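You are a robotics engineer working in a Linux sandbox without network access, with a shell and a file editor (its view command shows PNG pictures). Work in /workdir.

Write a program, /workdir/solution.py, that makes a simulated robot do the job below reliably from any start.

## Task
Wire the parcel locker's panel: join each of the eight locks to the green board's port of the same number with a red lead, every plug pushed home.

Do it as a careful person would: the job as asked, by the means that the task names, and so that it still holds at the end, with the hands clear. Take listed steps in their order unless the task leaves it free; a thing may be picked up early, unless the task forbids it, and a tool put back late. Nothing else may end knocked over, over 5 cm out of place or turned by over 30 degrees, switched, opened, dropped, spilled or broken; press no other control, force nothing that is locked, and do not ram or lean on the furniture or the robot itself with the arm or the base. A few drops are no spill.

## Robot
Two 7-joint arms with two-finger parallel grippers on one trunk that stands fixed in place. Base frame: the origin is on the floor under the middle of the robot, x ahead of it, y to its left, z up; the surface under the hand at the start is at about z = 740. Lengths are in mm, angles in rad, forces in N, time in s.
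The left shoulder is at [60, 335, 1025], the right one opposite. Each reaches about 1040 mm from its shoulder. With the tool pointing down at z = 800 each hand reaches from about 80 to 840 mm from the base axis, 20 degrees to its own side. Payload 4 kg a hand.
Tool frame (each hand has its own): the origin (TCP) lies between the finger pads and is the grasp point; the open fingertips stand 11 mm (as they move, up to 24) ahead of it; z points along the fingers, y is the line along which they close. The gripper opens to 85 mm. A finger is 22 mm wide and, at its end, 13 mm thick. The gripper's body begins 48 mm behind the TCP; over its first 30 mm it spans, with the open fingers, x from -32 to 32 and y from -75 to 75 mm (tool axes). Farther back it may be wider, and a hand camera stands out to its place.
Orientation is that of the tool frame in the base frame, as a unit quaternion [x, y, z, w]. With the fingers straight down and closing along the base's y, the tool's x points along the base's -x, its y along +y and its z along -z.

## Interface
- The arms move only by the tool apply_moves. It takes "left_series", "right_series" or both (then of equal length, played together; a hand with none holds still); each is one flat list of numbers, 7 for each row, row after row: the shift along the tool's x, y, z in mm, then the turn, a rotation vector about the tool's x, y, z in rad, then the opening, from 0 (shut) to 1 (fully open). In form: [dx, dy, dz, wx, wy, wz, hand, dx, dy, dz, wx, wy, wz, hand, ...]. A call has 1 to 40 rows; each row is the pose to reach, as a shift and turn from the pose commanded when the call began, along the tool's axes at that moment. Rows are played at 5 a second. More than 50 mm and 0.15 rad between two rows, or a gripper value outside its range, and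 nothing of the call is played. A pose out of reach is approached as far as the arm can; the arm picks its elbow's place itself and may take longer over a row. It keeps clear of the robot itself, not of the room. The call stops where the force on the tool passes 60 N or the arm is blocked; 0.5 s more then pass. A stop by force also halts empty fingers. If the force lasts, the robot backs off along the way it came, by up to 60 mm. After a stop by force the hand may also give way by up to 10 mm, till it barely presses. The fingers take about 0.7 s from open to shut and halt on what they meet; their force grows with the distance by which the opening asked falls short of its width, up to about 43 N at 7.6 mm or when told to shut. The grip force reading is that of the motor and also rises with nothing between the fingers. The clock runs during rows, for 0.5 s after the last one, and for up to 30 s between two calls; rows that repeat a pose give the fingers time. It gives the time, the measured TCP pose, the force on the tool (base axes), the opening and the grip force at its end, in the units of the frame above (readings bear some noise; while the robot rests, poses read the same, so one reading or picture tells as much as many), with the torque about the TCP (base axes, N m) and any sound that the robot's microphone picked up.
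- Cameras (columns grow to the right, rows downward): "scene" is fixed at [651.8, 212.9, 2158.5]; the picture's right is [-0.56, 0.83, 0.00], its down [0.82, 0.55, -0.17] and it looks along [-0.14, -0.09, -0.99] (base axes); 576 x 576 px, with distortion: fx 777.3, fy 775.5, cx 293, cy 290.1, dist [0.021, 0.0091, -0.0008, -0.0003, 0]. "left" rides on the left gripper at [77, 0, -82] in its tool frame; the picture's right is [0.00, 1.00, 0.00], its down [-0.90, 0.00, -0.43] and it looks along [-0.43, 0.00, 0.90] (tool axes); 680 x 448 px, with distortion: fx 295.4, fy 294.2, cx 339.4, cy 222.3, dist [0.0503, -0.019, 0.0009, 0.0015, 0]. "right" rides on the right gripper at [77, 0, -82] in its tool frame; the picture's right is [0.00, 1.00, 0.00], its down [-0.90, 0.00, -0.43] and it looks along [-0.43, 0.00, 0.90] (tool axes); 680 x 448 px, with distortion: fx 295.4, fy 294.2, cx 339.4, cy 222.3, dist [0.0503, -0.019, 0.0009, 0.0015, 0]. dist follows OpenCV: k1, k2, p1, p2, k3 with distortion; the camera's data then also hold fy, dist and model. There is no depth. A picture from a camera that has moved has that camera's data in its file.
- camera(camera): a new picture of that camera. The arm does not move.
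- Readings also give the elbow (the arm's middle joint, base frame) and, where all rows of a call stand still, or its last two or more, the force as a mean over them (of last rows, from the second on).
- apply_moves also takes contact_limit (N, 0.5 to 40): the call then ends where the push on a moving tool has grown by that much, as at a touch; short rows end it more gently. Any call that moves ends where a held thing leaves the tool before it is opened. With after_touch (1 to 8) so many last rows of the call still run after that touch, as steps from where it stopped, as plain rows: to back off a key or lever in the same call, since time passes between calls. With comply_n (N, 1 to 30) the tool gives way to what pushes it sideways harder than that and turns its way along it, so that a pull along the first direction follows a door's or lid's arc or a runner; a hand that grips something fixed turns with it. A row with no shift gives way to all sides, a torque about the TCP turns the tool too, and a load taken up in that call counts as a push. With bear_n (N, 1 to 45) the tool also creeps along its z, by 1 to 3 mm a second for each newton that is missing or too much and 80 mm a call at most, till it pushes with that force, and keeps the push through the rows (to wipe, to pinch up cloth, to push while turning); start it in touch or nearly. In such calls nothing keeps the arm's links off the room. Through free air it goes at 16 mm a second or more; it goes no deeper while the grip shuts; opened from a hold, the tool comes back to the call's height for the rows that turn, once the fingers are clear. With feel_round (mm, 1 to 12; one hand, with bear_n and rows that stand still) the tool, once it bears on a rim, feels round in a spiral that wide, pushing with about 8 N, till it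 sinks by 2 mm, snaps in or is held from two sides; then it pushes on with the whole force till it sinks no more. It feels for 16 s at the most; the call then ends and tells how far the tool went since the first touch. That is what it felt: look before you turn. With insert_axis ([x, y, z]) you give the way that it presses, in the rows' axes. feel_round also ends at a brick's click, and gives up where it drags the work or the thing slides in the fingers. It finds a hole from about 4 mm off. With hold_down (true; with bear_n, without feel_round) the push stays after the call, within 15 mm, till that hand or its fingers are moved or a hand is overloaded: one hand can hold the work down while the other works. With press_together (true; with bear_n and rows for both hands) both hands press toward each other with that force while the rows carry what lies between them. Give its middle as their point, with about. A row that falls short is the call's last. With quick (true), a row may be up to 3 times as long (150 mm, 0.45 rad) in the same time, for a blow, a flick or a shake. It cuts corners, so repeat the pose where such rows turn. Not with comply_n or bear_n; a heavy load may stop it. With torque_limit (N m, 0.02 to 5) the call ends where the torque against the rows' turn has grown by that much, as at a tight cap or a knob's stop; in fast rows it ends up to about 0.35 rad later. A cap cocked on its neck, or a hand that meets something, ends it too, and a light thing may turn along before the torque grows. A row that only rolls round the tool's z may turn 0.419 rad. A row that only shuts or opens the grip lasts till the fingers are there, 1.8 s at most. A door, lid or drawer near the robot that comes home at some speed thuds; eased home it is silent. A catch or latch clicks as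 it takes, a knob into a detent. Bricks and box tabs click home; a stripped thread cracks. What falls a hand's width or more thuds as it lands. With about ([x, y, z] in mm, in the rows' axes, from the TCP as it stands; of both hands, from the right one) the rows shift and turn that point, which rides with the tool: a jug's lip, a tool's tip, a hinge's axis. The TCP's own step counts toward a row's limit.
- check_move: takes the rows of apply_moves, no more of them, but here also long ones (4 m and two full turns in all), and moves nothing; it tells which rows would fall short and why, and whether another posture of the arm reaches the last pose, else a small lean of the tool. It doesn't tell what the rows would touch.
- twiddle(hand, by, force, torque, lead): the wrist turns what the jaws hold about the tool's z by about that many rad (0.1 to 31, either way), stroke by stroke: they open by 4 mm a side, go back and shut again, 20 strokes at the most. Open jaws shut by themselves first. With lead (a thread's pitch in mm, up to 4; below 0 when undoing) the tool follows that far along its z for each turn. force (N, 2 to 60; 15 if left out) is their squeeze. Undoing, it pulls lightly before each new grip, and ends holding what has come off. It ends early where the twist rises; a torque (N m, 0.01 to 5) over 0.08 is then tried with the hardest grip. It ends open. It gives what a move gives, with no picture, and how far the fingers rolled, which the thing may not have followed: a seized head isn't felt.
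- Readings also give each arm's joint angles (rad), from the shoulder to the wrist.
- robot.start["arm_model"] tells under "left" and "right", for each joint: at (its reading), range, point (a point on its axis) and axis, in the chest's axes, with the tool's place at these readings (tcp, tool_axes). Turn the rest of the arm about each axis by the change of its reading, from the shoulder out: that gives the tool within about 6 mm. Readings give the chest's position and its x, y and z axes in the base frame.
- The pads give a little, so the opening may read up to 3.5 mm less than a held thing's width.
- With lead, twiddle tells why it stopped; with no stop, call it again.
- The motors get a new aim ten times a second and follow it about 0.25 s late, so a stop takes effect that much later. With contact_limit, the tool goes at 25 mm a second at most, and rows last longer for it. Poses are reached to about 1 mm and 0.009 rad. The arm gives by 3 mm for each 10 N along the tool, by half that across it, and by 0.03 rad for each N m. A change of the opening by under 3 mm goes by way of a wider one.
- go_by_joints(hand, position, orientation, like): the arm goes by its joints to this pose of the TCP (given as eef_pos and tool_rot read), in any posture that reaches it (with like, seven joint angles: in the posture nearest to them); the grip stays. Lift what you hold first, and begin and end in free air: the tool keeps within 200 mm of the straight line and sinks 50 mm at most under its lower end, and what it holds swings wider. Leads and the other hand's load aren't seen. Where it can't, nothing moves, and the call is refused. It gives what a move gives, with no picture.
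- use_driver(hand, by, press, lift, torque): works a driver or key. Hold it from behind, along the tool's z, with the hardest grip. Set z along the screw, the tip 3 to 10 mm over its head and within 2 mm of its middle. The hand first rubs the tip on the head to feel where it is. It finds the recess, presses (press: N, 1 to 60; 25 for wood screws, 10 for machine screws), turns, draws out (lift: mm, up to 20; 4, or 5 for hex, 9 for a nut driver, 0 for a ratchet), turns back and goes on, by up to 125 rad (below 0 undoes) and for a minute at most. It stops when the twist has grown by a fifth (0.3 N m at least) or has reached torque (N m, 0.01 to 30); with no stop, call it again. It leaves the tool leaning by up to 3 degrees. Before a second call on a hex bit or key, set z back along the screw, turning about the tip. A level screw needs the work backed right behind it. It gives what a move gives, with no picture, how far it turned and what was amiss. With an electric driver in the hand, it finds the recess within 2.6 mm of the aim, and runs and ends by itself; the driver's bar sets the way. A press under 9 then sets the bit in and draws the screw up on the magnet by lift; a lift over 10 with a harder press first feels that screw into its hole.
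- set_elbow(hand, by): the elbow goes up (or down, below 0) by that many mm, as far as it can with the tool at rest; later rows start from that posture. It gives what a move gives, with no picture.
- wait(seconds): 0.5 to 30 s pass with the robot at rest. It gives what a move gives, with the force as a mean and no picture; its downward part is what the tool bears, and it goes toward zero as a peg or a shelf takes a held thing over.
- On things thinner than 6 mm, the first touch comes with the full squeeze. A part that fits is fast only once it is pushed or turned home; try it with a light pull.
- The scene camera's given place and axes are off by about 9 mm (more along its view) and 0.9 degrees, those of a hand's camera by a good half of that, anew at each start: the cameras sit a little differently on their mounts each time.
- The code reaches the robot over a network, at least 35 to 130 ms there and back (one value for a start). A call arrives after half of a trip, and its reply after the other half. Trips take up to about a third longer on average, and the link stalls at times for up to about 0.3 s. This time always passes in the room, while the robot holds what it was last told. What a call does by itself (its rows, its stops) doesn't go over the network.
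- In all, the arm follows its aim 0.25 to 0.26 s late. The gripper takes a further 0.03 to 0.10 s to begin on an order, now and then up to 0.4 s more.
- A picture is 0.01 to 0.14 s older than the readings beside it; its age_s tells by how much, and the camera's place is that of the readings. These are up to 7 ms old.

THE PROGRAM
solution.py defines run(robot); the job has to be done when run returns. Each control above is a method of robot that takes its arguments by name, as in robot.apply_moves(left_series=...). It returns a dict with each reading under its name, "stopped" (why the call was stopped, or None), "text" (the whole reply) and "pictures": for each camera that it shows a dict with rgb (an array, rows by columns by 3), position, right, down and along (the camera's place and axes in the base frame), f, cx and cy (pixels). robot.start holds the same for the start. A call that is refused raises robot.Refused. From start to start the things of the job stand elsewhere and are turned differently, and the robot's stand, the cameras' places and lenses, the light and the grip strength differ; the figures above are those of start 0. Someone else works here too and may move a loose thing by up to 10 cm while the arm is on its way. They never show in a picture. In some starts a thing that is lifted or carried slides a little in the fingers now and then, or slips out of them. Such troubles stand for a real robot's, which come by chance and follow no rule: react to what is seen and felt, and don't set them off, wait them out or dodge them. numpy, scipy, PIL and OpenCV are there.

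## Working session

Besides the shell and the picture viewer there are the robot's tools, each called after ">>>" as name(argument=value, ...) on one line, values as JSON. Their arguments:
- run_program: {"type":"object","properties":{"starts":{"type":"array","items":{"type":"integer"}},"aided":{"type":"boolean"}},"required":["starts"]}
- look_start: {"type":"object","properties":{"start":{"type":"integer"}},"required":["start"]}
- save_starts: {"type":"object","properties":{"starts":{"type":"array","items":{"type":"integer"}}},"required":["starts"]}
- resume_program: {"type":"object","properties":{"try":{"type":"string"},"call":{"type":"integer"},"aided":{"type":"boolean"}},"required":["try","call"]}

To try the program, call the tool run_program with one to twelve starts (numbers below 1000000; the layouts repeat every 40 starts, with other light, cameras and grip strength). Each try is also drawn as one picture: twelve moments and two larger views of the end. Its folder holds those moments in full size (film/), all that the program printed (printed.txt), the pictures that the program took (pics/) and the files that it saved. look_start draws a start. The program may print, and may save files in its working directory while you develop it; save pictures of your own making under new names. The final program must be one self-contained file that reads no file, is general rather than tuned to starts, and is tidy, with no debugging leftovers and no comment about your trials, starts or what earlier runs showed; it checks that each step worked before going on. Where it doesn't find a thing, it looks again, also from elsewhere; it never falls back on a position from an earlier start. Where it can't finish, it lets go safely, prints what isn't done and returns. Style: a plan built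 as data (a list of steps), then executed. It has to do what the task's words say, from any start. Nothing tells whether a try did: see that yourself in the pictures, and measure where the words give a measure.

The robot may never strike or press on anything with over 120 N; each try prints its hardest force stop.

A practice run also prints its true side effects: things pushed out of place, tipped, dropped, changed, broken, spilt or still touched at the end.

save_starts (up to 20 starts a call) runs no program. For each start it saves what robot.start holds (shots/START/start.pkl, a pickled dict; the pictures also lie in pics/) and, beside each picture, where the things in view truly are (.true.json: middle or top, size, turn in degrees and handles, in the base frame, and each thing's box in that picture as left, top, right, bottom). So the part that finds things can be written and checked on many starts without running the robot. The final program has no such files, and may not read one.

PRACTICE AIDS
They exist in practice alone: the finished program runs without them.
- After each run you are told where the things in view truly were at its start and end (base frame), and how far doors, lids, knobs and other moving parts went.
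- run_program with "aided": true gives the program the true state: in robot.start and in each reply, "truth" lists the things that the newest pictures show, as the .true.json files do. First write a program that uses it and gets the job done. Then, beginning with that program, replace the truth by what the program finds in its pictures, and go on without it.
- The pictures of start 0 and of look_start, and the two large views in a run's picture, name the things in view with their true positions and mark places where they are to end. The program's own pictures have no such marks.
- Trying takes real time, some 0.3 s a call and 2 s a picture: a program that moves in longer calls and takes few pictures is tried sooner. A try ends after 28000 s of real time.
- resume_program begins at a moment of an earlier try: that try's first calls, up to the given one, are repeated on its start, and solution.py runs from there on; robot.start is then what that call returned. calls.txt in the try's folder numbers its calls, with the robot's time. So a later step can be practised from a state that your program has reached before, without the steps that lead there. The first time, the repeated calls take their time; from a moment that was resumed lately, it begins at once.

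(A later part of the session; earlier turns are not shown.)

```bash
cd /workdir && cat src/g_grasp.py src/d_plugs.py
```

```text
# ---------------------------------------------------------------- choosing a grasp

# What the fingers close on: a plug, or a piece of its cable.
Spot = namedtuple("Spot", "middle axis radius")
# The shut fingers come down `entry` away from the spot and slide there over it, which combs hanging cables aside.
# They then open by `opening`, `shift` along the spot and `side` across it. `risk` is the clutter's share of `cost`.
Grasp = namedtuple("Grasp", "cost risk spot hand yaw tilt shift side opening entry")
FINGER_HALF_WIDTH, FINGER_THICKNESS = 11.0, 13.0
# What the opening reads on a plug and on a cable.
PLUG_WIDTH, CABLE_WIDTH = 13.0, 3.0
GRIP_SHIFT, SKIM_Z = -5.0, 14.5


@lru_cache(None)
def hand_points(opening):
    """Points on the outside of the gripper, its camera and the wrist, in the tool frame."""
    half, tip = opening / 2, finger_length(opening)
    rings = [(11, half + 13, tip), (12, half + 17, tip - 20), (20, half + 26, tip - 45), (20, 58, -38),
             (22, 70, -50), (32, 45, -52), (32, 72, -70), (45, 45, -85), (55, 55, -190)]
    return np.vstack([box_corners([-x, 0, x], [-y, 0, y], [z]) for x, y, z in rings] + [box_corners([60, 95], [-22, 22], [-75])])


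def furniture_cost(position, axes, opening):
    return max(0.0, (5 - furniture_gap(position + hand_points(opening) @ axes.T)) / 2) ** 2


def heading_of(thing):
    return float(np.arctan2(thing.axis[1], thing.axis[0]))


def lying(spot):
    return spot.middle[2] < spot.radius + 2.5


def pitch_of(spot):
    return 0.0 if lying(spot) or spot.radius < PLUG_RADIUS else float(np.arcsin(spot.axis[2]))


def floor_of(spot):
    """How low the fingertips go beside the spot."""
    return 0.0 if lying(spot) else max(0.0, spot.middle[2] - PLUG_RADIUS)


def skim_of(spot):
    """How low the shut fingertips can pass over the spot."""
    return max(SKIM_Z, spot.middle[2] + spot.radius + 1.5 + BODY * abs(spot.axis[2]))


def grasp_pose(grasp, floor=None):
    """The tool's pose with the fingertips on both sides of the spot and their lower edge at the height `floor`."""
    spot, axes = grasp.spot, tool_axes(grasp.yaw, grasp.tilt)
    tips = spot.middle + grasp.shift * spot.axis + grasp.side * axes[:, 1]
    tips[2] = (floor_of(spot) if floor is None else floor) + FINGER_HALF_WIDTH * abs(np.sin(grasp.tilt))
    return tips - finger_length(PLUG_WIDTH) * axes[:, 2], axes


def seen_from(places, yaws, clutter):
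    """How far the clutter lies ahead of each place and to its left."""
    offsets = clutter.place[:, :2] - places[..., None, :2]
    cos, sin = np.cos(yaws)[..., None], np.sin(yaws)[..., None]
    return offsets[..., 0] * cos + offsets[..., 1] * sin, offsets[..., 1] * cos - offsets[..., 0] * sin


def finger_risk(spot, clutter, own, tips, yaw, openings):
    """Risk that open fingers, let down at each of `tips`, land on something or get more than the spot."""
    ahead, left = seen_from(tips, yaw, clutter)
    radius, height, half = clutter.radius, clutter.place[:, 2], openings[:, None] / 2
    along, across = abs(ahead) - FINGER_HALF_WIDTH - radius, abs(left)
    gap = np.maximum(along, np.maximum(half - across, across - half - FINGER_THICKNESS) - radius)
    raised = height > spot.middle[2] + 3
    landing = np.where(radius > 2.5, 7.0, np.where(raised, 5.5, 4.0)) * np.clip((3.0 - gap) / 3.0, 0, 1.5) ** 2
    pinching = np.where(radius > 2.5, 25.0, 12.0) * np.clip((2.0 - along) / 3.0, 0, 1) * (across < half + radius)
    on_nose = 10.0 * raised * (across < 6) * (ahead > 0) * (ahead < TIP + 8) * (spot.radius == PLUG_RADIUS)
    counts = height + radius > floor_of(spot) - 1
    return (landing * counts).max(-1, initial=0) + (np.maximum(pinching, on_nose) * counts * ~own).max(-1, initial=0)


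def spread_risk(spot, clutter, tips, yaw, openings):
    """Risk in how far the open fingers, which widen towards the hand, push the hanging clutter aside."""
    ahead, left = seen_from(tips, yaw, clutter)
    top = clutter.place[:, 2] + clutter.radius - floor_of(spot)
    push = clutter.radius + np.minimum(np.interp(top, [20, 45], [12, 20]) - abs(ahead + 0.18 * top),
                                       np.interp(top, [0, 20, 45], [13, 17, 26]) + openings[:, None] / 2 - abs(left))
    return (1.5 * (push.clip(0) / clutter.give) ** 2).max(-1, initial=0)


def push_risk(clutter, starts, stops, yaw):
    """Risk in how far shut fingers push the clutter as they slide from each start to its stop."""
    enter, leave = 0.0, 1.0
    for first, last, half in zip(seen_from(starts, yaw, clutter), seen_from(stops, yaw, clutter), (12.0, 18.0)):
        travel = np.where(abs(first - last) < 1e-6, 1e-6, first - last)
        a, b = (first - half - clutter.radius) / travel, (first + half + clutter.radius) / travel
        enter, leave = np.maximum(enter, np.minimum(a, b)), np.minimum(leave, np.maximum(a, b))
    push = (1 - enter) * np.linalg.norm(stops - starts, axis=-1)[..., None] + 6
    return ((enter < leave) * 2.0 * (push / clutter.give) ** 2).max(-1, initial=0)


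def comb_entry(spot, clutter, tips, yaw):
    """(risk, entry) of the best place near `tips` to let the shut fingers down between the hanging cables."""
    entries = box_corners(*2 * [np.arange(-48.0, 49, 6)], [0])
    ahead, left = seen_from(tips + entries, yaw, clutter)
    gap = np.maximum(abs(ahead) - FINGER_HALF_WIDTH, abs(left) - FINGER_THICKNESS - 2)
    if spot.radius == PLUG_RADIUS:
        gap = np.minimum(gap, np.maximum(abs(ahead - BODY) - BODY - 1, abs(left) - PLUG_RADIUS))
    landing = 14.0 * (np.clip((5.0 - gap + clutter.radius) / 6.0, 0, 1) ** 2).max(-1, initial=0)
    length = np.linalg.norm(entries, axis=1)
    risks = (landing + push_risk(clutter, tips + entries, tips, yaw) + 0.02 * length + 0.3 * (length > 0)
             + 20 * (tips[0] + entries[:, 0] > max(-36.0, tips[0])))
    return risks.min(), entries[risks.argmin()]


def grips(spot, clutter, own):
    """The best way to put the fingers round the spot, for each of a few turns of the hand."""
    skim, close = skim_of(spot), np.linalg.norm(clutter.place[:, :2] - spot.middle[:2], axis=1)
    low = (close < 50) & (own | (clutter.place[:, 2] < skim + 4))
    in_reach, hanging = clutter.where(low), clutter.where((close < 110) & ~own & (clutter.place[:, 2] + clutter.radius > skim))
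    if spot.radius == PLUG_RADIUS:
        shifts, sides, openings = box_corners([-10.0, -7.5, GRIP_SHIFT, -2.5], np.arange(-6.0, 7, 2), [18.0, 21, 25, 30, 36]).T
        turns, plain = [0, -12, 12, -24, 24], 0.06 * (shifts - GRIP_SHIFT) ** 2 + 0.08 * abs(sides) + 0.03 * abs(openings - 25)
    else:
        shifts, sides, openings = box_corners([0.0], np.arange(-4.0, 5, 2), [12.0, 16, 20]).T
        turns, plain = [0, 180], 0.08 * abs(sides) + 0.03 * abs(openings - 16)
    found = []
    for turn in np.radians(turns):
        yaw = heading_of(spot) + turn
        tips = spot.middle + shifts[:, None] * spot.axis + sides[:, None] * direction(yaw + np.pi / 2)
        risks = finger_risk(spot, in_reach, own[low], tips, yaw, openings) + spread_risk(spot, hanging, tips, yaw, openings)
        k = (plain + risks).argmin()
        combing, entry = comb_entry(spot, hanging, tips[k], yaw)
        risk = risks[k] + combing + (pitch_of(spot) / 0.17) ** 2
        found.append(Grasp(risk + plain[k] + 12 * np.sin(turn) ** 2, risk, spot, None, yaw, None,
                           shifts[k], sides[k], openings[k], entry))
    return found


def plug_grips(scene, index):
    clutter = scene.clutter
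    return grips(Spot(*scene.ends[index].plug, PLUG_RADIUS), clutter, (clutter.end == index) & (clutter.arc < 16))


def pose_cost(arms, hand, position, axes):
    return arms.strain(hand, position, axes) + max(0.0, (20 - SIDE[hand] * position[1]) / 90) ** 2


def choose_grasp(arms, options, socket=None):
    """The grip, hand and tilt that are easiest; if a socket is named, also for putting the plug in there."""
    best = None
    for grip in sorted(options, key=lambda g: g.cost):
        for hand, tilt in product(HANDS, np.radians([6, 10, 15, 20])):
            cost = grip.cost + 25 * (tilt - 0.1) ** 2 + 0.2 * wrap(grip.yaw) ** 2
            if best and cost > best.cost:
                continue
            grasp = grip._replace(hand=hand, yaw=wrap(grip.yaw), tilt=tilt + np.clip(pitch_of(grip.spot), -0.3, 0.3))
            position, axes = grasp_pose(grasp)
            tight = max(furniture_cost(position + entry, axes, grip.opening) for entry in (0.0, grip.entry))
            cost += tight + pose_cost(arms, hand, position, axes)
            if socket:
                home = grasp_pose(grasp._replace(spot=Spot(*seated(socket), PLUG_RADIUS), yaw=0.0, tilt=tilt, side=0.0))
                cost += furniture_cost(*home, grip.opening) + pose_cost(arms, hand, *home)
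            if best is None or cost < best.cost:
                best = grasp._replace(cost=cost, risk=grip.risk + tight)
    return best


def berth_risk(clutter, middles, yaws):
    """How hard a plug would be to take from each of these places on the table."""
    ahead, left = seen_from(middles, yaws, clutter)
    gap = np.maximum(abs(ahead - 3) - 22, abs(left) - 24) - clutter.radius
    weight = np.where(clutter.place[:, 2] > SKIM_Z + 6, 5.0, np.where(clutter.radius > 2.5, 14.0, 10.0))
    astray = np.maximum.reduce([middles[..., 0] + 55, -265 - middles[..., 0], abs(middles[..., 1]) - 375]).clip(0)
    return ((weight * np.clip((8 - gap) / 20, 0, 1)).max(-1, initial=0) + (astray / 8) ** 2
            + 2 * np.clip(abs(wrap(yaws)) - 0.7, 0, 1.5))


def free_berth(scene, index, place, yaw):
    """A place on the table near `place` where this plug can lie free, within its cable's reach."""
    middles = place * [1, 1, 0] + box_corners(*2 * [np.arange(-130.0, 131, 10)], [PLUG_RADIUS])
    clutter = scene.clutter.where(scene.clutter.end != index).near(place, 230)
    risks = berth_risk(clutter, middles, np.full(len(middles), yaw)) + np.linalg.norm((middles - place)[:, :2], axis=1) / 40
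    if scene.anchor(index):
        risks += (np.linalg.norm(middles - seated(scene.anchor(index)).middle, axis=1) - 270).clip(0)
    return middles[risks.argmin()]


def trail(chain, ways):
    """Where a chain's last two links come to lie when its first is drawn along each of these ways; a short one is stiff."""
    lengths = np.linalg.norm(np.diff(chain, axis=0), axis=1)
    links = np.repeat(chain[:, None], len(ways), 1)
    for share in np.linspace(0, 1, 13)[1:]:
        links[0] = chain[0] + share * ways
        for k, length in enumerate(lengths):
            links[k + 1] = links[k] + length * unit(links[k + 1] - links[k] + 1e-9)
    stiff = np.interp(lengths[:-1].sum(), [50, 90], [1, 0])
    return stiff * (chain[-2:, None] + ways) + (1 - stiff) * links[-2:]


def choose_pull(arms, scene, index, penalty, least):
    """(cost, grasp, way, plug) of the best way to pinch this plug's cable and draw the plug to a freer place."""
    plug, course, clutter = scene.ends[index].plug, scene.courses[index], scene.clutter
    others = clutter.where(clutter.end != index).near(plug.middle, 170)
    options = []
    for k in range(1, 21, 2):
        spot = Spot(course[k], unit(course[k - 1] - course[k + 1]), CABLE_RADIUS)
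        own = (clutter.end == index) & (abs(clutter.arc - k * STRIDE) < 28) & (clutter.arc >= 0)
        grasp = choose_grasp(arms, grips(spot, clutter, own))
        turns, lengths, _ = box_corners(np.radians(np.arange(-90, 91, 30)), np.linspace(least, 125, 4), [0]).T
        ways = lengths[:, None] * direction(heading_of(spot) + np.pi + turns)
        start = spot.middle + grasp.entry
        stops = start + ways
        tails, tips = trail(np.vstack([course[k::-1], plug.middle + TIP * plug.axis]) * [1, 1, 0], grasp.entry + ways)
        middles, axes = (tails + tips) / 2 + PLUG_RADIUS * Z, unit(tips - tails)
        tall = clutter.where((clutter.end != index) & (clutter.place[:, 2] + clutter.radius > SKIM_Z)).near(start, 160)
        astray = np.maximum.reduce([stops[:, 0] + 75, -325 - stops[:, 0], abs(stops[:, 1]) - 365]).clip(0)
        costs = (grasp.cost + penalty(spot) + 0.12 * k + lengths / 100 + 0.6 * turns ** 2 + (astray / 6) ** 2
                 + push_risk(tall, start, stops, grasp.yaw) + berth_risk(others, middles, np.arctan2(axes[:, 1], axes[:, 0]))
                 + 8 * np.clip(1 - np.linalg.norm(middles - plug.middle, axis=1) / 25, 0, 1))
        if scene.anchor(index):
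            slack = CABLE_LENGTH - k * STRIDE - 30
            costs += (np.linalg.norm(stops - seated(scene.anchor(index)).middle, axis=1) - slack).clip(0)
        n = costs.argmin()
        options.append((costs[n], grasp, ways[n], Plug(middles[n], axes[n])))
    return min(options, key=lambda option: option[0])


# ---------------------------------------------------------------- finding plugs

Plug = namedtuple("Plug", "middle axis")
CELL = 2.0
GRID_X, GRID_Y = np.arange(-440.0, 1.0, CELL), np.arange(-560.0, 561.0, CELL)
SEATED_X, TABLE_EDGE_X = -14.0, -345.0
OUTLINE_S, OUTLINE_T = np.meshgrid(np.arange(-33.0, 30.0, 0.9), np.arange(-9.9, 10.0, 0.9))


def seated(socket):
    return Plug(np.array([SEATED_X, SOCKET_Y[socket], SOCKET_Z]), X)


def add_shades(view):
    """Gives the view `shades`: how red and how grey each pixel is against the green mat, and whether it is seen."""
    rgb = view.rgb + 4
    values = view.sample(box_corners(np.arange(-290, -15, 6), np.arange(-420, 421, 6), [0])[None],
                         np.dstack([rgb, view.clear]))[0]
    values = values[values[:, 3] > 0.99, :3]
    if len(values) == 0:
        values = rgb.reshape(-1, 3)
    rgb = rgb / np.median(values[values[:, 1] >= np.median(values[:, 1])], 0).astype(np.float32)
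    red = np.clip((rgb[..., 0] - 1.3 * rgb[..., 1] - 0.06) / 0.6, 0, 1)
    soft = cv2.GaussianBlur(rgb, (0, 0), 0.6)
    grey = np.clip((np.log(soft[..., 2] / soft[..., 1]) - 0.035) / 0.07, 0, 1) * np.clip(1 - 2 * red, 0, 1)
    view.shades = (np.dstack([red, grey, np.ones_like(red)]) * view.clear[..., None]).astype(np.float32)
    return view


def facing(view, plug):
    """A grid on the plane through the plug's axis that faces the camera, and the slant of the view to it."""
    ray = unit(plug.middle - view.position)
    along = float(np.clip(ray @ plug.axis, -0.9, 0.9))
    across = unit(np.cross(ray, plug.axis))
    points = plug.middle + OUTLINE_S[..., None] * plug.axis + OUTLINE_T[..., None] * across
    return points, abs(along) / np.sqrt(1 - along ** 2)


def outline(slant):
    """How a plug and the start of its cable cover that grid, and how far each place is outside the plug."""
    s, t = OUTLINE_S, abs(OUTLINE_T)

    def outside(first, last, radius):
        bulge = slant * np.sqrt(np.maximum(radius ** 2 - t ** 2, 0))
        return np.maximum(t - radius, np.maximum(first - bulge - s, s - last - bulge) / np.hypot(1, slant))

    gap = np.minimum.reduce([outside(-BODY, BODY, 5.9), outside(TAIL, -BODY, 2.9), outside(BODY, TIP - 1.5, 2.4)])
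    body = np.clip(0.5 - gap / 2.0, 0, 1)
    return body, np.clip(0.5 - (t - 2.0) / 2.0, 0, 1) * (s < -BODY) * (1 - body), gap


def plug_misses(views, plug, models):
    """How the pictures differ from a plug at this pose. Red in front of the plug hides it and counts little."""
    out = []
    for view, (body, cable, gap) in zip(views, models):
        red, grey, seen = np.moveaxis(view.sample(facing(view, plug)[0], view.shades), -1, 0)
        sharp = min(1.0, 230 / np.linalg.norm(plug.middle - view.position)) ** 2
        out.append(sharp * (grey - body * (seen - 0.9 * np.minimum(2 * red, seen))) * (gap < 3.5))
        out.append(sharp * 0.7 * (red - seen) * cable * (OUTLINE_S > -30))
    return np.ravel(out)


def fit_plug(views, plug, hold=(0.0, 0.0, 0.4, 0.0, 0.4), rounds=6):
    """The pose near `plug` that fits the pictures best; `hold` ties x, y, z, yaw and pitch to the guess."""
    def pose(x):
        return Plug(x[:3], direction(x[3], x[4]))

    steps, hold = np.array([0.5, 0.5, 0.5, 0.025, 0.025]), np.array(hold)
    first = np.r_[plug.middle, np.arctan2(plug.axis[1], plug.axis[0]), np.arcsin(plug.axis[2])]
    x = first
    for _ in range(rounds):
        models = [outline(facing(view, pose(x))[1]) for view in views]
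        misses = plug_misses(views, pose(x), models)
        slopes = np.stack([plug_misses(views, pose(x + d), models) - plug_misses(views, pose(x - d), models)
                           for d in np.diag(steps)], 1) / 2
        change = np.linalg.solve(slopes.T @ slopes + np.diag(hold + 0.3), slopes.T @ misses + hold * (x - first) / steps)
        x = x - steps * np.clip(1.4 * change, -4, 4)
        if abs(change).max() < 0.15:
            break
    return pose(x)


def plug_score(views, plug):
    """Near 1 where every picture that sees the place shows a plug there, with its red cable behind it."""
    parts, weights = [], []
    for view in views:
        points, slant = facing(view, plug)
        body, cable, gap = outline(slant)
        red, grey, seen = np.moveaxis(view.sample(points, view.shades), -1, 0)
        core, rim, start = gap < -1.0, (gap > 1.5) & (gap < 4) & (OUTLINE_S > TAIL), cable > 0.7
        weight = np.mean((seen - 0.9 * np.minimum(2 * red, seen))[core])
        if weight > 0.15:
            filled = grey[core].mean() / weight
            rooted = (red[start].sum() + 0.5 * (1 - seen[start]).sum()) / max(start.sum(), 1)
            parts.append(filled * (0.3 + 0.7 * min(1.0, 1.5 * rooted)) - 0.6 * grey[rim].mean())
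            weights.append(weight)
    return np.dot(parts, weights) / (np.sum(weights) + 0.15) if parts else 0.0


def showing(views, point):
    return [view for view in views if view.sample(point + np.outer([-1, 0, 1], 12 * X)[None], view.clear).max() > 0.9]


def crossed(view, plug):
    """Whether a cable lies between the camera and this plug."""
    points = plug.middle + np.arange(-BODY, TIP - 3)[:, None] * plug.axis
    rgb = view.sample(points[None], cv2.GaussianBlur(view.rgb, (0, 0), 1.5))[0] + 6
    redness = rgb[:, 0] / rgb[:, 1]
    return redness.max() > 1.3 * min(np.percentile(redness, 20), 1.2)


def covered(view, plugs):
    """The pixels that these plugs cover."""
    mask = np.zeros(view.clear.shape, np.uint8)
    for plug in plugs:
        points, slant = facing(view, plug)
        cv2.fillConvexPoly(mask, cv2.convexHull(view.project(points[outline(slant)[2] < 0.3]).round().astype(np.int32)), 1)
    return mask


def blot_out(view, plugs):
    """Marks the pixels of known plugs as hardly seen, so that they explain no other plug."""
    red, grey, seen = np.moveaxis(view.shades, -1, 0)
    mask = covered(view, plugs) > 0
    view.shades = np.dstack([red, grey * ~mask, np.where(mask, np.minimum(seen, 0.3 + red), seen)])


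def plug_guesses(views, z):
    """[(score, plug)] where the pictures, laid on the level z, look like a level plug."""
    red, grey, seen = np.moveaxis(sum(view.level(view.shades, GRID_X, GRID_Y, z) for view in views), -1, 0)
    filled = grey / (seen - 0.7 * red + 0.15)
    red, grey = red / (seen + 0.15), grey / (seen + 0.15)
    places = np.argwhere((cv2.blur(filled, (5, 5)) > 0.4) & (cv2.blur(grey, (21, 21)) < 0.6)
                         & (cv2.blur(red, (35, 35)) > 0.004) & (GRID_X[:, None] > TABLE_EDGE_X))
    if len(places) == 0:
        return []
    yaws = np.arange(0, 2 * np.pi, np.pi / 18)

    def mean(image, along, across):
        spots = box_corners(along, across, [0])
        shifts = (Rotation.from_euler("z", yaws[:, None]).as_matrix() @ spots.T)[:, :2] / CELL
        cells = places[:, None, :, None] + shifts.round().astype(int)
        return image[cells[:, :, 0].clip(0, len(GRID_X) - 1), cells[:, :, 1].clip(0, len(GRID_Y) - 1)].mean(-1)

    flanks = [mean(grey, [-16, -8, 0, 8, 16], [side]) for side in (-9, 9)]
    score = (0.6 * mean(filled, [-12, -6, 0, 6, 12], [-3.5, 0, 3.5]) + 0.15 * mean(filled, [-19, -16, 17, 20], [0])
             + 0.3 * mean(red, [-25, -28, -31], [0]) - 0.3 * np.minimum(*flanks) - 0.15 * np.maximum(*flanks)
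             - 0.15 * mean(grey, [-19, 19], [-6, 6]))
    guesses = []
    for k in np.argsort(-score.max(1)):
        middle = np.array([GRID_X[places[k, 0]], GRID_Y[places[k, 1]], z])
        if score[k].max() < 0.42 or len(guesses) > 40:
            break
        if all(np.linalg.norm(middle - other.middle) > 8 for _, other in guesses):
            guesses.append((score[k].max(), Plug(middle, direction(yaws[score[k].argmax()]))))
    return guesses


def find_plugs(views, filled):
    """The loose plugs, clearest first; `filled` names the sockets that hold one."""
    kept = [view.shades for view in views]
    for view in views:
        blot_out(view, [seated(socket) for socket in filled])
    found = []
    for levels, least in (((6,), 0.7), ((6, 11), 0.5), ((6, 11, 17, 24, 32, 40, 48), 0.45)):
        guesses = sorted((g for z in levels for g in plug_guesses(views, z)), key=lambda g: -g[0])
        for _, guess in guesses[:40]:
            near = showing(views, guess.middle)
            if len(found) >= len(SOCKET_Y) - len(filled) or plug_score(near, guess) < least - 0.3:
                continue
            plug = fit_plug(near, guess)
            if plug.middle[2] > PLUG_RADIUS + 3:
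                plug = fit_plug(near, plug)
            if (plug_score(near, plug) > least and plug.middle[2] > 2 and furniture_gap(plug.middle) > 1
                    and all(np.linalg.norm(plug.middle - other.middle) > 9 for other in found)):
                found.append(plug)
                for view in near:
                    blot_out(view, [plug])
        if len(found) >= len(SOCKET_Y) - len(filled):
            break
    for view, shades in zip(views, kept):
        view.shades = shades
    return found
```

```bash
cd /workdir && cat src/a_geom.py src/b_panel.py src/c_arms.py dev.py
```

```text
"""Wires the parcel locker's panel: one red lead from each lock to the port of the same number.

Lengths are in mm. Once the panel is found, places are given in the bench frame: its origin lies on the
table under the middle of the socket row, x points into the sockets, y to the left and z up.
"""
from collections import namedtuple
from functools import lru_cache
from itertools import combinations, product

import cv2
import numpy as np
from scipy import fft, ndimage, optimize
from scipy.spatial import cKDTree
from scipy.spatial.transform import Rotation

HANDS = ("left", "right")
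SIDE = {"left": 1.0, "right": -1.0}
X, Y, Z = np.eye(3)
TABLE_Z = 740.0
FULL_OPENING = 85.0

# The panel's face: where the sockets are along y, and their height over the table.
PORT_Y = {n: 119.0 - 34.0 * (n - 1) for n in range(1, 9)}
LOCK_Y = {1: 361.0, 2: 299.0, 3: 237.0, 4: 175.0, 5: -175.0, 6: -237.0, 7: -299.0, 8: -361.0}
SOCKET_Y = {**{("port", n): y for n, y in PORT_Y.items()}, **{("lock", n): y for n, y in LOCK_Y.items()}}
SOCKET_Z = 36.0
RING_RADIUS = 3.7

# A plug, along its axis from its middle: the cable's start, the body's ends and the pin's tip.
TAIL, BODY, TIP = -22.5, 14.0, 23.5
PLUG_RADIUS = 6.0

# Low and high corners of what the hand must not touch: the locks, their hasps, the diagram, the printer and the rack.
FURNITURE = np.array([[(0, -395, -50), (300, 395, 81)], [(12, -395, -50), (300, 395, 98)], [(125, -410, -50), (300, 410, 225)],
                      [(-198, 438, -50), (-74, 900, 79)], [(-228, -900, -50), (-52, -474, 85)]], float)


# ---------------------------------------------------------------- geometry

def unit(v):
    v = np.asarray(v, float)
    return v / np.linalg.norm(v, axis=-1, keepdims=True)


def wrap(angle):
    return (angle + np.pi) % (2 * np.pi) - np.pi


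def direction(yaw, pitch=0.0):
    yaw, pitch = np.broadcast_arrays(yaw, pitch)
    return np.stack([np.cos(yaw) * np.cos(pitch), np.sin(yaw) * np.cos(pitch), np.sin(pitch)], -1)


def tool_axes(yaw, tilt):
    """Fingers down and leaning by `tilt` towards the heading `yaw`, with the camera behind them."""
    return Rotation.from_euler("ZY", [yaw, -tilt]).as_matrix() @ np.diag([-1.0, 1.0, -1.0])


def box_corners(*spans):
    return np.stack(np.meshgrid(*spans), -1).reshape(-1, 3)


def furniture_gap(points):
    points = np.reshape(points, (-1, 1, 3))
    return np.maximum(FURNITURE[:, 0] - points, points - FURNITURE[:, 1]).max(-1).min()


class Frame:
    """An upright frame, by its origin and yaw in the base frame."""

    def __init__(self, x=0.0, y=0.0, z=0.0, yaw=0.0):
        self.values = np.array([x, y, z, yaw], float)
        self.origin, self.yaw = self.values[:3], float(yaw)
        self.axes = Rotation.from_euler("z", yaw).as_matrix()

    def to_base(self, x, y, z):
        return self.origin + np.stack(np.broadcast_arrays(x, y, z), -1) @ self.axes.T

    def shifted(self, x, y, yaw=0.0):
        return Frame(*self.to_base(x, y, 0.0), self.yaw + yaw)

    def local(self, position, axes):
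        return (np.asarray(position, float) - self.origin) @ self.axes, self.axes.T @ axes


class View:
    """An undistorted picture with its camera; `mount` corrects the camera's turn and place in its own axes."""

    def __init__(self, picture, mount=np.zeros(6), frame=Frame()):
        self.matrix = np.array([[picture["f"], 0, picture["cx"]],
                                [0, picture.get("fy", picture["f"]), picture["cy"]], [0, 0, 1]], float)
        raw = np.ascontiguousarray(picture["rgb"]).astype(np.float32)
        height, width = raw.shape[:2]
        x, y = cv2.initUndistortRectifyMap(self.matrix, np.array(picture.get("dist", np.zeros(5)), float), None,
                                           self.matrix, (width, height), cv2.CV_32FC1)
        self.rgb = np.maximum(cv2.remap(raw, x, y, cv2.INTER_CUBIC, borderMode=cv2.BORDER_REPLICATE), 0)
        self.clear = ((x > 1) & (x < width - 2) & (y > 1) & (y < height - 2)).astype(np.float32)
        u, _, vt = np.linalg.svd(np.array([picture["right"], picture["down"], picture["along"]], float).T)
        self.given = frame.local(picture["position"], u @ vt)
        self.set_mount(mount)

    def set_mount(self, mount):
        position, axes = self.given
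        self.position, self.axes = position + axes @ mount[3:], axes @ Rotation.from_rotvec(mount[:3]).as_matrix()

    def project(self, points):
        c = (np.asarray(points, float) - self.position) @ (self.axes @ self.matrix.T)
        return np.clip(c[..., :2] / np.maximum(c[..., 2:], 1e-3), -3000, 3000)

    def sample(self, points, image, cubic=False):
        """An image's values at a two-dimensional array of points; zero outside it."""
        pixels = self.project(points).astype(np.float32)
        return cv2.remap(image, pixels, None, cv2.INTER_CUBIC if cubic else cv2.INTER_LINEAR)

    def level(self, image, xs, ys, z):
        """An image as it falls on an even grid at the height z, rows along x and columns along y."""
        grid = np.array([[0, xs[1] - xs[0], xs[0]], [ys[1] - ys[0], 0, ys[0]], [0, 0, z]], float)
        grid[:, 2] -= self.position
        return cv2.warpPerspective(image, self.matrix @ self.axes.T @ grid, (len(ys), len(xs)),
                                   flags=cv2.INTER_LINEAR | cv2.WARP_INVERSE_MAP)

    def hide(self, corners):
        """Marks what a convex thing with these corners covers as not seen."""
        cv2.fillConvexPoly(self.clear, cv2.convexHull(self.project(corners).round().astype(np.int32)), 0)

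    def hide_fingers(self, position, axes, opening):
        half, tip = opening / 2, finger_length(opening)
        for side in (-1, 1):
            for spans in (((-12, 12), (half - 1.5, half + 11), (tip - 42, tip + 0.5)),
                          ((-20, 20), (half - 3, half + 34), (-62, tip - 42))):
                self.hide(position + (box_corners(*spans) * [1, side, 1]) @ axes.T)
        self.hide(position + box_corners((-32, 32), (-75, 75), (-62, -55)) @ axes.T)


def finger_length(opening):
    """How far the fingertips stand ahead of the grasp point."""
    return float(np.interp(opening, [0, 13, 30, 50, 70, 85], [24.3, 24.3, 23.3, 21.0, 16.3, 11.0]))


# ---------------------------------------------------------------- finding the panel

def face_pattern(y, z):
    """Rough brightness and greenness of the panel's face at a grid of places."""
    grey, green = np.full(y.shape, 0.15, np.float32), np.zeros(y.shape, np.float32)

    def box(middle, half, low, high):
        return (abs(y - middle) < half) & (z - SOCKET_Z > low) & (z - SOCKET_Z < high)

    board = box(0, 139, -27, 42)
    grey[board], green[board] = 0.25, 1.0
    for middle in PORT_Y.values():
        grey[box(middle, 5, 14, 29)], green[box(middle, 5, 14, 29)] = 0.6, 0.4
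    for middle in LOCK_Y.values():
        grey[box(middle, 26.5, -27, 44)] = 0.6
        grey[box(middle, 22, 14, 40)] = 0.9
    for middle in SOCKET_Y.values():
        grey[box(middle, 9, -9, 9)], green[box(middle, 9, -9, 9)] = 0.15, 0.1
    return np.dstack([grey, green])


def face_channels(view):
    rgb = cv2.GaussianBlur(view.rgb, (0, 0), 0.8)
    green = (rgb[..., 1] - rgb[..., 0]) / (rgb[..., 1] + rgb[..., 0] + 25)
    return np.dstack([np.log(rgb.mean(2) / 100 + 0.2), green, view.clear]).astype(np.float32)


def slide_pattern(view, channels, panel, pattern, step, reach):
    """Correlation of the picture with the face's pattern, for shifts up to `reach` along the panel."""
    y = -388 - reach + step * np.arange(pattern.shape[1] + 2 * int(reach / step))
    values = view.sample(panel.to_base(0.0, *np.meshgrid(y, np.arange(12, 78, step))), channels)
    seen = (values[..., 2] > 0.99).astype(np.float32)
    ones = np.ones(pattern.shape[:2], np.float32)
    size = fft.next_fast_len(len(y), True)

    def total(a, b):
        spectrum = (fft.rfft(a, size) * np.conj(fft.rfft(b, size))).sum(0)
        return fft.irfft(spectrum, size)[:a.shape[1] - b.shape[1] + 1].astype(float)

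    count = np.maximum(total(seen, ones), 1.0)
    score = 0.0
    for c in range(2):
        a, b = values[..., c] * seen, pattern[..., c]
        sum_a, sum_b = total(a, ones), total(seen, b)
        spread = (total(a * a, ones) - sum_a ** 2 / count) * (total(seen, b * b) - sum_b ** 2 / count)
        score = score + 0.5 * (total(a, b) - sum_a * sum_b / count) / np.sqrt(np.maximum(spread, 1.0))
    return score * np.minimum(1.0, count / (0.35 * ones.size))


def search_panel(views, around, depths, yaws, step, reach):
    """The best-fitting panel among those shifted and turned from `around`, with its score."""
    pattern = face_pattern(*np.meshgrid(np.arange(-388, 388, step), np.arange(12, 78, step)))
    pattern = cv2.GaussianBlur(pattern, (0, 0), 0.7)
    channels = [face_channels(view) for view in views]
    best = (around, -1.0)
    for yaw in yaws:
        for depth in depths:
            panel = around.shifted(depth, 0.0, yaw)
            score = np.mean([slide_pattern(v, c, panel, pattern, step, reach) for v, c in zip(views, channels)], 0)
            if score.max() > best[1]:
                best = (panel.shifted(0.0, score.argmax() * step - reach), score.max())
    return best


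def find_panel(views):
    """The bench frame, searched over the whole table ahead, and how well the panel's face fits there."""
    ahead = Frame(650.0, 0.0, TABLE_Z)
    panel, _ = search_panel(views, ahead, np.arange(-240, 241, 12), np.radians(np.arange(-18, 19, 2)), 6.0, 300)
    return search_panel(views, panel, np.arange(-12, 13, 3), np.radians(np.arange(-2, 2.1, 0.5)), 3.0, 15)


def find_ring(view, image, panel, y, reach):
    """Pixel of the bright ring of the socket near y, or None. A wide search also asks for its dark square."""
    step, half = 0.25, (12.0 if reach > 4 else 6.0)
    dy, dz = np.meshgrid(*2 * [np.arange(-half, half + step / 2, step)])
    model = np.exp(-0.5 * ((np.hypot(dy, dz) - RING_RADIUS) / 0.7) ** 2) + 0.6 * (np.maximum(abs(dy), abs(dz)) > 9)
    dy, dz = np.meshgrid(*2 * [np.arange(-half - reach, half + reach + step / 2, step)])
    points = panel.to_base(0.0, y + dy, SOCKET_Z + dz)
    if view.sample(points[::8, ::8], view.clear).min() < 0.99:
        return None
    score = cv2.matchTemplate(view.sample(points, image, cubic=True), model.astype(np.float32), cv2.TM_CCOEFF_NORMED)
    row, col = np.unravel_index(np.argmax(score), score.shape)
    if score[row, col] < 0.55 or not (0 < row < len(score) - 1 and 0 < col < len(score) - 1):
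        return None

    def peak(a, b, c):
        return 0.5 * (a - c) / (a - 2 * b + c)

    dy = (col + peak(*score[row, col - 1:col + 2])) * step - reach
    dz = (row + peak(*score[row - 1:row + 2, col])) * step - reach
    return view.project(panel.to_base(0.0, y + dy, SOCKET_Z + dz))


def find_rings(view, panel, reach):
    """[(y, pixel)] of the sockets that the picture shows large enough."""
    image, found = np.log(view.rgb[..., 1] + 15), []
    for y in SOCKET_Y.values():
        corners = view.project(panel.to_base(0.0, y + np.array([0, 1, 0]), SOCKET_Z + np.array([0, 0, 1])))
        if np.linalg.svd(corners[1:] - corners[0])[1].min() > 0.6:
            pixel = find_ring(view, image, panel, y, reach)
            if pixel is not None:
                found.append((y, pixel))
    return found


def fit_mounts(sightings, panel):
    """Panel, both cameras' mounts and the median miss, from rings seen at many turns: [(hand, view, rings)]."""
    def unpack(x):
        return Frame(*x[:4]), {"left": x[4:10], "right": x[10:16]}

    def misses(x):
        model, mounts = unpack(x)
        out = []
        for hand, view, rings in sightings:
            view.set_mount(mounts[hand])
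            sockets = model.to_base(0.0, [y for y, _ in rings], SOCKET_Z)
            out.append((view.project(sockets) - [pixel for _, pixel in rings]).ravel())
        return np.concatenate(out)

    weak = np.tile([5.0] * 3 + [0.01] * 3, 2)
    fit = optimize.least_squares(lambda x: np.r_[misses(x), x[4:] * weak, 0.3 * (x[2] - TABLE_Z)],
                                 np.r_[panel.values, np.zeros(12)],
                                 loss="soft_l1", f_scale=0.3, x_scale=np.r_[1, 1, 1, 0.005, 0.025 / weak])
    return (*unpack(fit.x), float(np.median(abs(misses(fit.x)))))


def calibrate(shots, panel):
    """The exact bench frame and the cameras' mounts from [(hand, view)], or None if these don't settle them."""
    for reach in (10.0, 5.0, 2.0):
        sightings = []
        for hand, view in shots:
            near = search_panel([view], panel, np.arange(-21, 22, 3), [0.0], 3.0, 15)[0] if reach > 5 else panel
            rings = find_rings(view, near, reach)
            if rings:
                sightings.append((hand, view, rings))
        if not sightings:
            return None
        panel, mounts, miss = fit_mounts(sightings, panel)
        for hand, view in shots:
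            view.set_mount(mounts[hand])
    enough = all(sum(len(rings) > 1 for h, _, rings in sightings if h == hand) >= 3 for hand in HANDS)
    return (panel, mounts) if enough and miss < 0.35 else None


# ---------------------------------------------------------------- moving

SHOULDER = np.array([60.0, 335.0, 1025.0])
UPPER_ARM, FOREARM, WRIST_TO_TCP = 421.0, 314.0, 310.0
# The posture for the work, with the elbow up and the wrist turned over, so that the hand can roll far both ways.
POSTURE = np.array([-0.3, 0.6, -0.8, 1.7, -2.5, -1.0, -0.6])
POSTURE_PLAY = np.array([1.4, 0.8, 0.9, 1.2, 1.0, 0.9, 1.5])


class Arms:
    """Absolute moves of both hands, in `frame`, on top of the robot's relative rows."""

    def __init__(self, robot):
        self.robot, self.reply = robot, robot.start
        self.frame = Frame()
        self.heard = ""
        self.commanded = {hand: self.reading(hand) for hand in HANDS}
        self.grip = {hand: min(self.opening(hand), FULL_OPENING) for hand in HANDS}
        self.mount = {hand: np.zeros(6) for hand in HANDS}
        self.lens = {hand: (robot.start["pictures"][hand]["position"] - position) @ axes
                     for hand, (position, axes) in self.commanded.items()}

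    def reading(self, hand):
        return (np.array(self.reply[hand + "_eef_pos"], float),
                Rotation.from_quat(self.reply[hand + "_tool_rot"]).as_matrix())

    def pose(self, hand):
        return self.frame.local(*self.reading(hand))

    def aim(self, hand):
        return self.frame.local(*self.commanded[hand])

    def opening(self, hand):
        return float(self.reply[hand + "_opening"])

    def force(self, hand):
        return np.array(self.reply[hand + "_wrist_force"], float) @ self.frame.axes

    def listen(self, reply):
        self.heard += " " + str(reply.get("heard") or "")
        return reply

    def look(self, hand, frame=None):
        frame = frame or self.frame
        view = View(self.listen(self.robot.camera(camera=hand))["pictures"][hand], self.mount[hand], frame)
        view.hide_fingers(*frame.local(*self.reading(hand)), self.opening(hand))
        return view

    def eye(self, hand, x, y, z, yaw=0.0, tilt=0.0):
        """The waypoint that puts the open hand's camera at a place; the angles are in degrees."""
        axes = tool_axes(np.radians(yaw), np.radians(tilt))
        return np.array([x, y, z], float) - axes @ self.lens[hand], axes, FULL_OPENING

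    def strain(self, hand, position, axes):
        """Zero for an easy pose; grows as the arm nears its full stretch or fold, or its wrist nears a limit."""
        tool = self.frame.axes @ axes[:, 2]
        span = self.frame.to_base(*position) - WRIST_TO_TCP * tool - SHOULDER * [1, SIDE[hand], 1]
        length = np.linalg.norm(span)
        bend = np.arccos(np.clip((length ** 2 + FOREARM ** 2 - UPPER_ARM ** 2) / (2 * length * FOREARM), -1, 1))
        forearm = direction(np.arctan2(span[1], span[0]), np.arcsin(span[2] / length) - bend)
        wrist = np.arccos(np.clip(forearm @ tool, -1, 1)) * (1 if tool[:2] @ unit(span[:2]) < np.hypot(*forearm[:2]) else -1)
        roll = SIDE[hand] * (np.arctan2(-axes[1, 0], -axes[0, 0]) + self.frame.yaw - np.arctan2(span[1], span[0]))
        excess = np.array([(length - 690) / 15, (280 - length) / 12, (0.35 - wrist) / 0.1, (roll - 2.3) / 0.15, (-2.9 - roll) / 0.15])
        return float(np.sum(excess.clip(0) ** 2))

    def samples(self, hand, waypoints, step):
        """Poses and openings, one a row, through waypoints (position, axes, opening); None keeps a value."""
        (position, axes), grip = self.commanded[hand], self.grip[hand]
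        out = []
        for to_position, to_axes, to_grip in waypoints:
            to_position = position if to_position is None else self.frame.to_base(*to_position)
            to_axes = axes if to_axes is None else self.frame.axes @ to_axes
            grip = grip if to_grip is None else to_grip
            turn = Rotation.from_matrix(axes.T @ to_axes).as_rotvec()
            count = int(np.ceil(max(np.linalg.norm(to_position - position) / step,
                                    np.linalg.norm(turn) / min(0.13, step / 200), 1e-3)))
            for k in np.arange(1, count + 1) / count:
                out.append((position + k * (to_position - position),
                            axes @ Rotation.from_rotvec(k * turn).as_matrix(), grip))
            position, axes = to_position, to_axes
        return out

    def move(self, paths, step=45.0, **options):
        """Plays {hand: waypoints}; returns why the robot stopped early, or None."""
        samples = {hand: self.samples(hand, waypoints, step) for hand, waypoints in paths.items()}
        length = max(len(s) for s in samples.values())
        samples = {hand: s + s[-1:] * (length - len(s)) for hand, s in samples.items()}
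        for first in range(0, length, 40):
            series = {}
            for hand, poses in samples.items():
                position, axes = self.commanded[hand]
                rows = [[*axes.T @ (p - position), *Rotation.from_matrix(axes.T @ a).as_rotvec(), g / FULL_OPENING]
                        for p, a, g in poses[first:first + 40]]
                series[hand + "_series"] = [float(x) for x in np.ravel(rows)]
            self.reply = self.listen(self.robot.apply_moves(**series, **options))
            stopped = self.reply["stopped"] or ("out of reach" if "out of reach" in self.reply["text"] else None)
            for hand, poses in samples.items():
                position, axes, self.grip[hand] = poses[first:first + 40][-1]
                at, turned = self.reading(hand)
                if np.linalg.norm(at - position) > 15 or Rotation.from_matrix(axes.T @ turned).magnitude() > 0.08:
                    stopped = stopped or "fell short"
                self.commanded[hand] = (position, axes)
            if stopped or "bear_n" in options:
                self.commanded.update({hand: self.reading(hand) for hand in samples})
                return stopped
        return None

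    def unwind(self, hand, waypoint):
        """Goes to a waypoint in free air by the joints, into the working posture."""
        position, axes, _ = waypoint
        try:
            self.reply = self.listen(self.robot.go_by_joints(
                hand=hand, position=self.frame.to_base(*position).tolist(),
                orientation=Rotation.from_matrix(self.frame.axes @ axes).as_quat().tolist(), like=POSTURE.tolist()))
        except self.robot.Refused:
            return False
        self.commanded[hand] = self.reading(hand)
        return True

    def twisted(self, hand):
        return bool(np.any(abs(self.reply[hand + "_joint angles"] - POSTURE) > POSTURE_PLAY))


import pickle, time, os, traceback
np.set_printoptions(precision=1, suppress=True, linewidth=250)
_f=open('dev.txt','a'); _n=[0]; _calls=[0]
def D(*a): print(*a,file=_f,flush=True)
def _dump(x):
    with open('log.pkl','ab') as f: pickle.dump(x,f)
_listen=Arms.listen
def _li(self,reply):
    _calls[0]+=1; self._last=reply; return _listen(self,reply)
Arms.listen=_li
_move=Arms.move
def _m(self,paths,*aa,**k):
    r=_move(self,paths,*aa,**k)
    if len(paths)==1 or r:
      for h in paths:
        p,a=self.pose(h); q,b=self.aim(h)
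        D(f"  c{_calls[0]} t={self.reply['time']} {h[0]}",p,'e',(p-q),'r',(1000*Rotation.from_matrix(a@b.T).as_rotvec()).round().astype(int),'F',self.force(h),'o',self.opening(h),self.reply[h+'_grasp_force'],(r or '')[:60],*(['q',np.round(self.reply[h+'_joint angles'],1)] if r and 'contact' not in r and 'touch' not in r else []))
    extra=[l for l in self.reply['text'].split('\n') if not l.startswith(('left_','right_','chest','time','left joints','right joints','stopped in row'))]
    if extra: D('   >>',extra)
    return r
Arms.move=_m
_unw=Arms.unwind
def _u(self,h,w):
    q=self.reply[h+'_joint angles']; r=_unw(self,h,w); D('unwind',h,r,np.round(q,1),np.round(self.reply[h+'_joint angles'],1),self.reply['time']); return r
Arms.unwind=_u
_look=Arms.look
def _l(self,h,*a,**k):
    v=_look(self,h,*a,**k); p=dict(self._last['pictures'][h]); p['rgb']=cv2.imencode('.png',np.asarray(p['rgb']),[cv2.IMWRITE_PNG_COMPRESSION,1])[1]
    _dump(dict(kind='pic',n=_n[0],call=_calls[0],hand=h,picture=p,mount=self.mount[h],frame=(a[0] if a else self.frame).values,reply={k:x for k,x in self.reply.items() if k!='pictures'}))
    v.n=_n[0]; _n[0]+=1
    if self.grip[h]<80: D('  pic',v.n,h)
    return v
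Arms.look=_l
_si=Scene.__init__; _ns=[0]
def _s(self,views,filled,earlier,*a,**k):
    t=time.process_time(); _si(self,views,filled,earlier,*a,**k)
    nm=lambda i:(self.ends[i].socket[0][0].upper()+str(self.ends[i].socket[1])) if self.ends[i].socket else '%d(%.0f,%.0f,%.0f|%.0f)'%(i,*self.ends[i].plug.middle,np.degrees(heading_of(self.ends[i].plug)))
    D(f'SCENE {_ns[0]} c{_calls[0]} pics {views[0].n}..{views[-1].n} ends {len(self.ends)} dt {time.process_time()-t:.0f}','FILLDIFF %s'%(set(filled)^self.filled) if set(filled)!=self.filled else '',' ; '.join(f'{nm(l.ends[0])}-{nm(l.ends[1])} {l.cost:.0f}/{l.margin:.0f}' for l in self.leads))
    _dump(dict(kind='scene',k=_ns[0],pics=[v.n for v in views],filled=set(filled),ends=[(tuple(e.plug),e.socket) for e in self.ends],leads=[tuple(l) for l in self.leads],regret=self.regret,courses=self.courses)); _ns[0]+=1
Scene.__init__=_s
def _wrap(name):
    f=getattr(Job,name)
    def g(self,*a,**k):
        if name=='approach':
            G=a[1]; p=G.spot
            D(f'TAKE c{_calls[0]} {a[0]}','CABLE' if p.radius<3 else '',p.middle,'hd %.0f pt %.0f'%(np.degrees(heading_of(p)),np.degrees(np.arcsin(p.axis[2]))),'cost %.1f risk %.1f %s yaw %.0f tilt %.0f sh %.1f side %.0f open %.0f'%(G.cost,G.risk,G.hand[0],np.degrees(G.yaw),np.degrees(G.tilt),G.shift,G.side,G.opening),G.entry[:2] if G.entry.any() else '')
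            _dump(dict(kind='take',scene=_ns[0]-1,index=a[0],grasp=tuple(G._replace(spot=tuple(p))),next=_n[0]))
        elif name=='lift': _dump(dict(kind='held',held=tuple(self.held),next=_n[0]))
        elif name=='insert': D('INSERT',a[0],self.held.middle,(self.held.axis*100))
        elif name=='draw': D('DRAW',a[0],a[1].middle)
        else: D(name.upper(),*a)
        return f(self,*a,**k)
    setattr(Job,name,g)
for _x in 'approach lift insert draw press unplug lay_down'.split(): _wrap(_x)
_steps=Planner.steps
def _st(self,*a):
    t=time.process_time(); r=_steps(self,*a); D('  plan dt %.1f'%(time.process_time()-t),'out',{s[0][0]+str(s[1]):self.scene.seats[s][0] for s in self.scene.filled if self.scene.seats[s][0]>-0.6}); return r
Planner.steps=_st
_ti=Trouble.__init__
class _Abort(BaseException): pass
_nt=[0]
def _tr(self,*a):
    D('TROUBLE',f'c{_calls[0]}',*a); _ti(self,*a); _nt[0]+=1
    if _nt[0]>12: raise _Abort()
MOST_ROUNDS=42
Trouble.__init__=_tr
_run=run
def run(robot):
    t=time.time()
    try: _run(robot)
    except _Abort: D('ABORT'); print('aborted')
    except BaseException: D(traceback.format_exc()); raise
    D('END real',round(time.time()-t))
```

```bash
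cd /workdir && cat t37.py; cat t28.py; cat t33.py; cat t14.py; cat ed.py; ls runs | tail -30
```

```text
from devlib import *
out={}
for pat in sys.argv[2:]:
  for d in sorted(glob.glob('runs/'+pat)):
    R=Run(d.split('/')[1]); S={}
    for k,s in enumerate(R.scenes):
        if not s['filled']: continue
        V=R.views(k)[:8]
        for so in s['filled']:
            outs, sides = np.arange(-9.0, 17.0, 0.5), np.arange(-5.0, 5.1)
            tail = seated(so).middle + TAIL * X; per=[]
            for view in V:
                ray = unit(tail - view.position); rim = CABLE_RADIUS * ray[0] / np.hypot(*ray[1:])
                per.append(np.minimum(view.sample(tail + (rim - outs)[:, None] * X + sides[:, None, None] * Y, view.shades) / [0.7, 1, 1], 1) * (300 / np.linalg.norm(tail - view.position)) ** 2)
            S.setdefault(so,[]).append((k,sum(per).astype(np.float32)))
    out[d[5:]]=S; del R
pickle.dump(out,open(sys.argv[1],'wb'))
from devlib import *
from t14 import scene_of
run=sys.argv[1]; ks=[int(a) for a in sys.argv[2].split(',')]
R=Run(run)
for k in ks:
    t=time.time()
    earlier=scene_of(R,k-1)[0] if k else None
    A=scene_of(R,k)[1]
    S=Scene(R.views(k),R.scenes[k]['filled'],earlier)
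    nm=lambda i:(S.ends[i].socket[0][0].upper()+str(S.ends[i].socket[1])) if S.ends[i].socket else '%d(%.0f,%.0f)'%(i,*S.ends[i].plug.middle[:2])
    print(k,len(S.ends),' ; '.join(f'{nm(l.ends[0])}-{nm(l.ends[1])} {l.cost:.0f}/{l.margin:.0f}' for l in S.leads),'%.0fs'%(time.time()-t))
    t=time.time(); P=Planner(A,S,History([],[],[])); st=P.steps(False)
    print('   hooks',{i:h for i,h in P.hooks.items() if h})
    if st: print('   ',[s[0] for s in st],st[0][1],gdesc(st[0][2]),st[5][1] if len(st)>5 else '','%.0fs'%(time.time()-t))
    else: print('   nothing')
from devlib import *
from t14 import scene_of
for a in sys.argv[1:]:
    run,ks=a.split(':'); R=Run(run)
    for k in map(int,ks.split(',')):
        S,A=scene_of(R,k); P=Planner(A,S,History([],[],[])); st=P.steps(False)
        x=[x for x in R.L if x['kind']=='take' and x['scene']==k][0]; g=Grasp(*x['grasp']); g=g._replace(spot=Spot(*g.spot))
        print(run,k,'OLD',gdesc(g)); print('      NEW',gdesc(st[0][2]),st[5][1] if len(st)>5 else (st[3][1].round(),st[3][2].middle.round()))
from devlib import *
def scene_of(R,k):
    s=R.scenes[k]; S=Scene.__new__(Scene)
    S.ends=[End(Plug(*p),so) for p,so in s['ends']]; S.leads=[Lead(*l) for l in s['leads']]; S.courses=s['courses']; S.regret=s['regret']
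    S.filled={e.socket for e in S.ends if e.socket}; S.clutter=S.gather(); S.seats={so:(-1,1) for so in SOCKET_Y}
    return S,FA(Frame(*R.pics[s['pics'][0]]['frame']))
def rollout(S,A,verbose=True):
    out=[]; risks=[]
    for step in range(16):
        P=Planner(A,S,[],[]); 

        import devlib; devlib.RISKY=1e9; st=P.wiring()
        if not st: break
        i,g,so=st[0][1],st[0][2],st[5][1]; j=S.partner(i); lead=S.lead_of(i)
        out.append('%s%d:%.0f'%(so[0][0].upper(),so[1],g.risk)); risks.append(g.risk)
        if S.ends[j].socket: c=loop_of(so[1])[:50]; c=c if so[0]=='lock' else c[::-1]
        else: c,p=half_loop(so,S.ends[j].plug); S.ends[j]=End(p,None)
        S.ends[i]=End(seated(so),so); S.filled.add(so); S.courses[i],S.courses[j]=c,c[::-1]
        S.leads[S.leads.index(lead)]=Lead((i,j),c,10,30); S.clutter=S.gather()
    return out,risks
if __name__=='__main__':
  for s in sys.argv[1:]:
    R=Run(f'009_start{s}'); S,A=scene_of(R,0); del R; t=time.time()
    o,r=rollout(S,A); print(s,' '.join(o),'sum %.0f'%sum(r),'%.0fs'%(time.time()-t))
def edit(p,*pairs):
    s=open(p).read()
    for a,b in pairs:
        assert s.count(a)==1,a
        s=s.replace(a,b)
    open(p,'w').write(s)
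013_start18
013_start19
013_start20
013_start21
013_start23
014_start24
014_start25
014_start26
014_start27
014_start28
014_start29
014_start41
014_start45
014_start48
014_start49
014_start54
014_start58
015_start102
015_start104
015_start108
015_start80
015_start82
015_start83
015_start84
015_start86
015_start87
015_start90
015_start94
015_start98
016_start104
```

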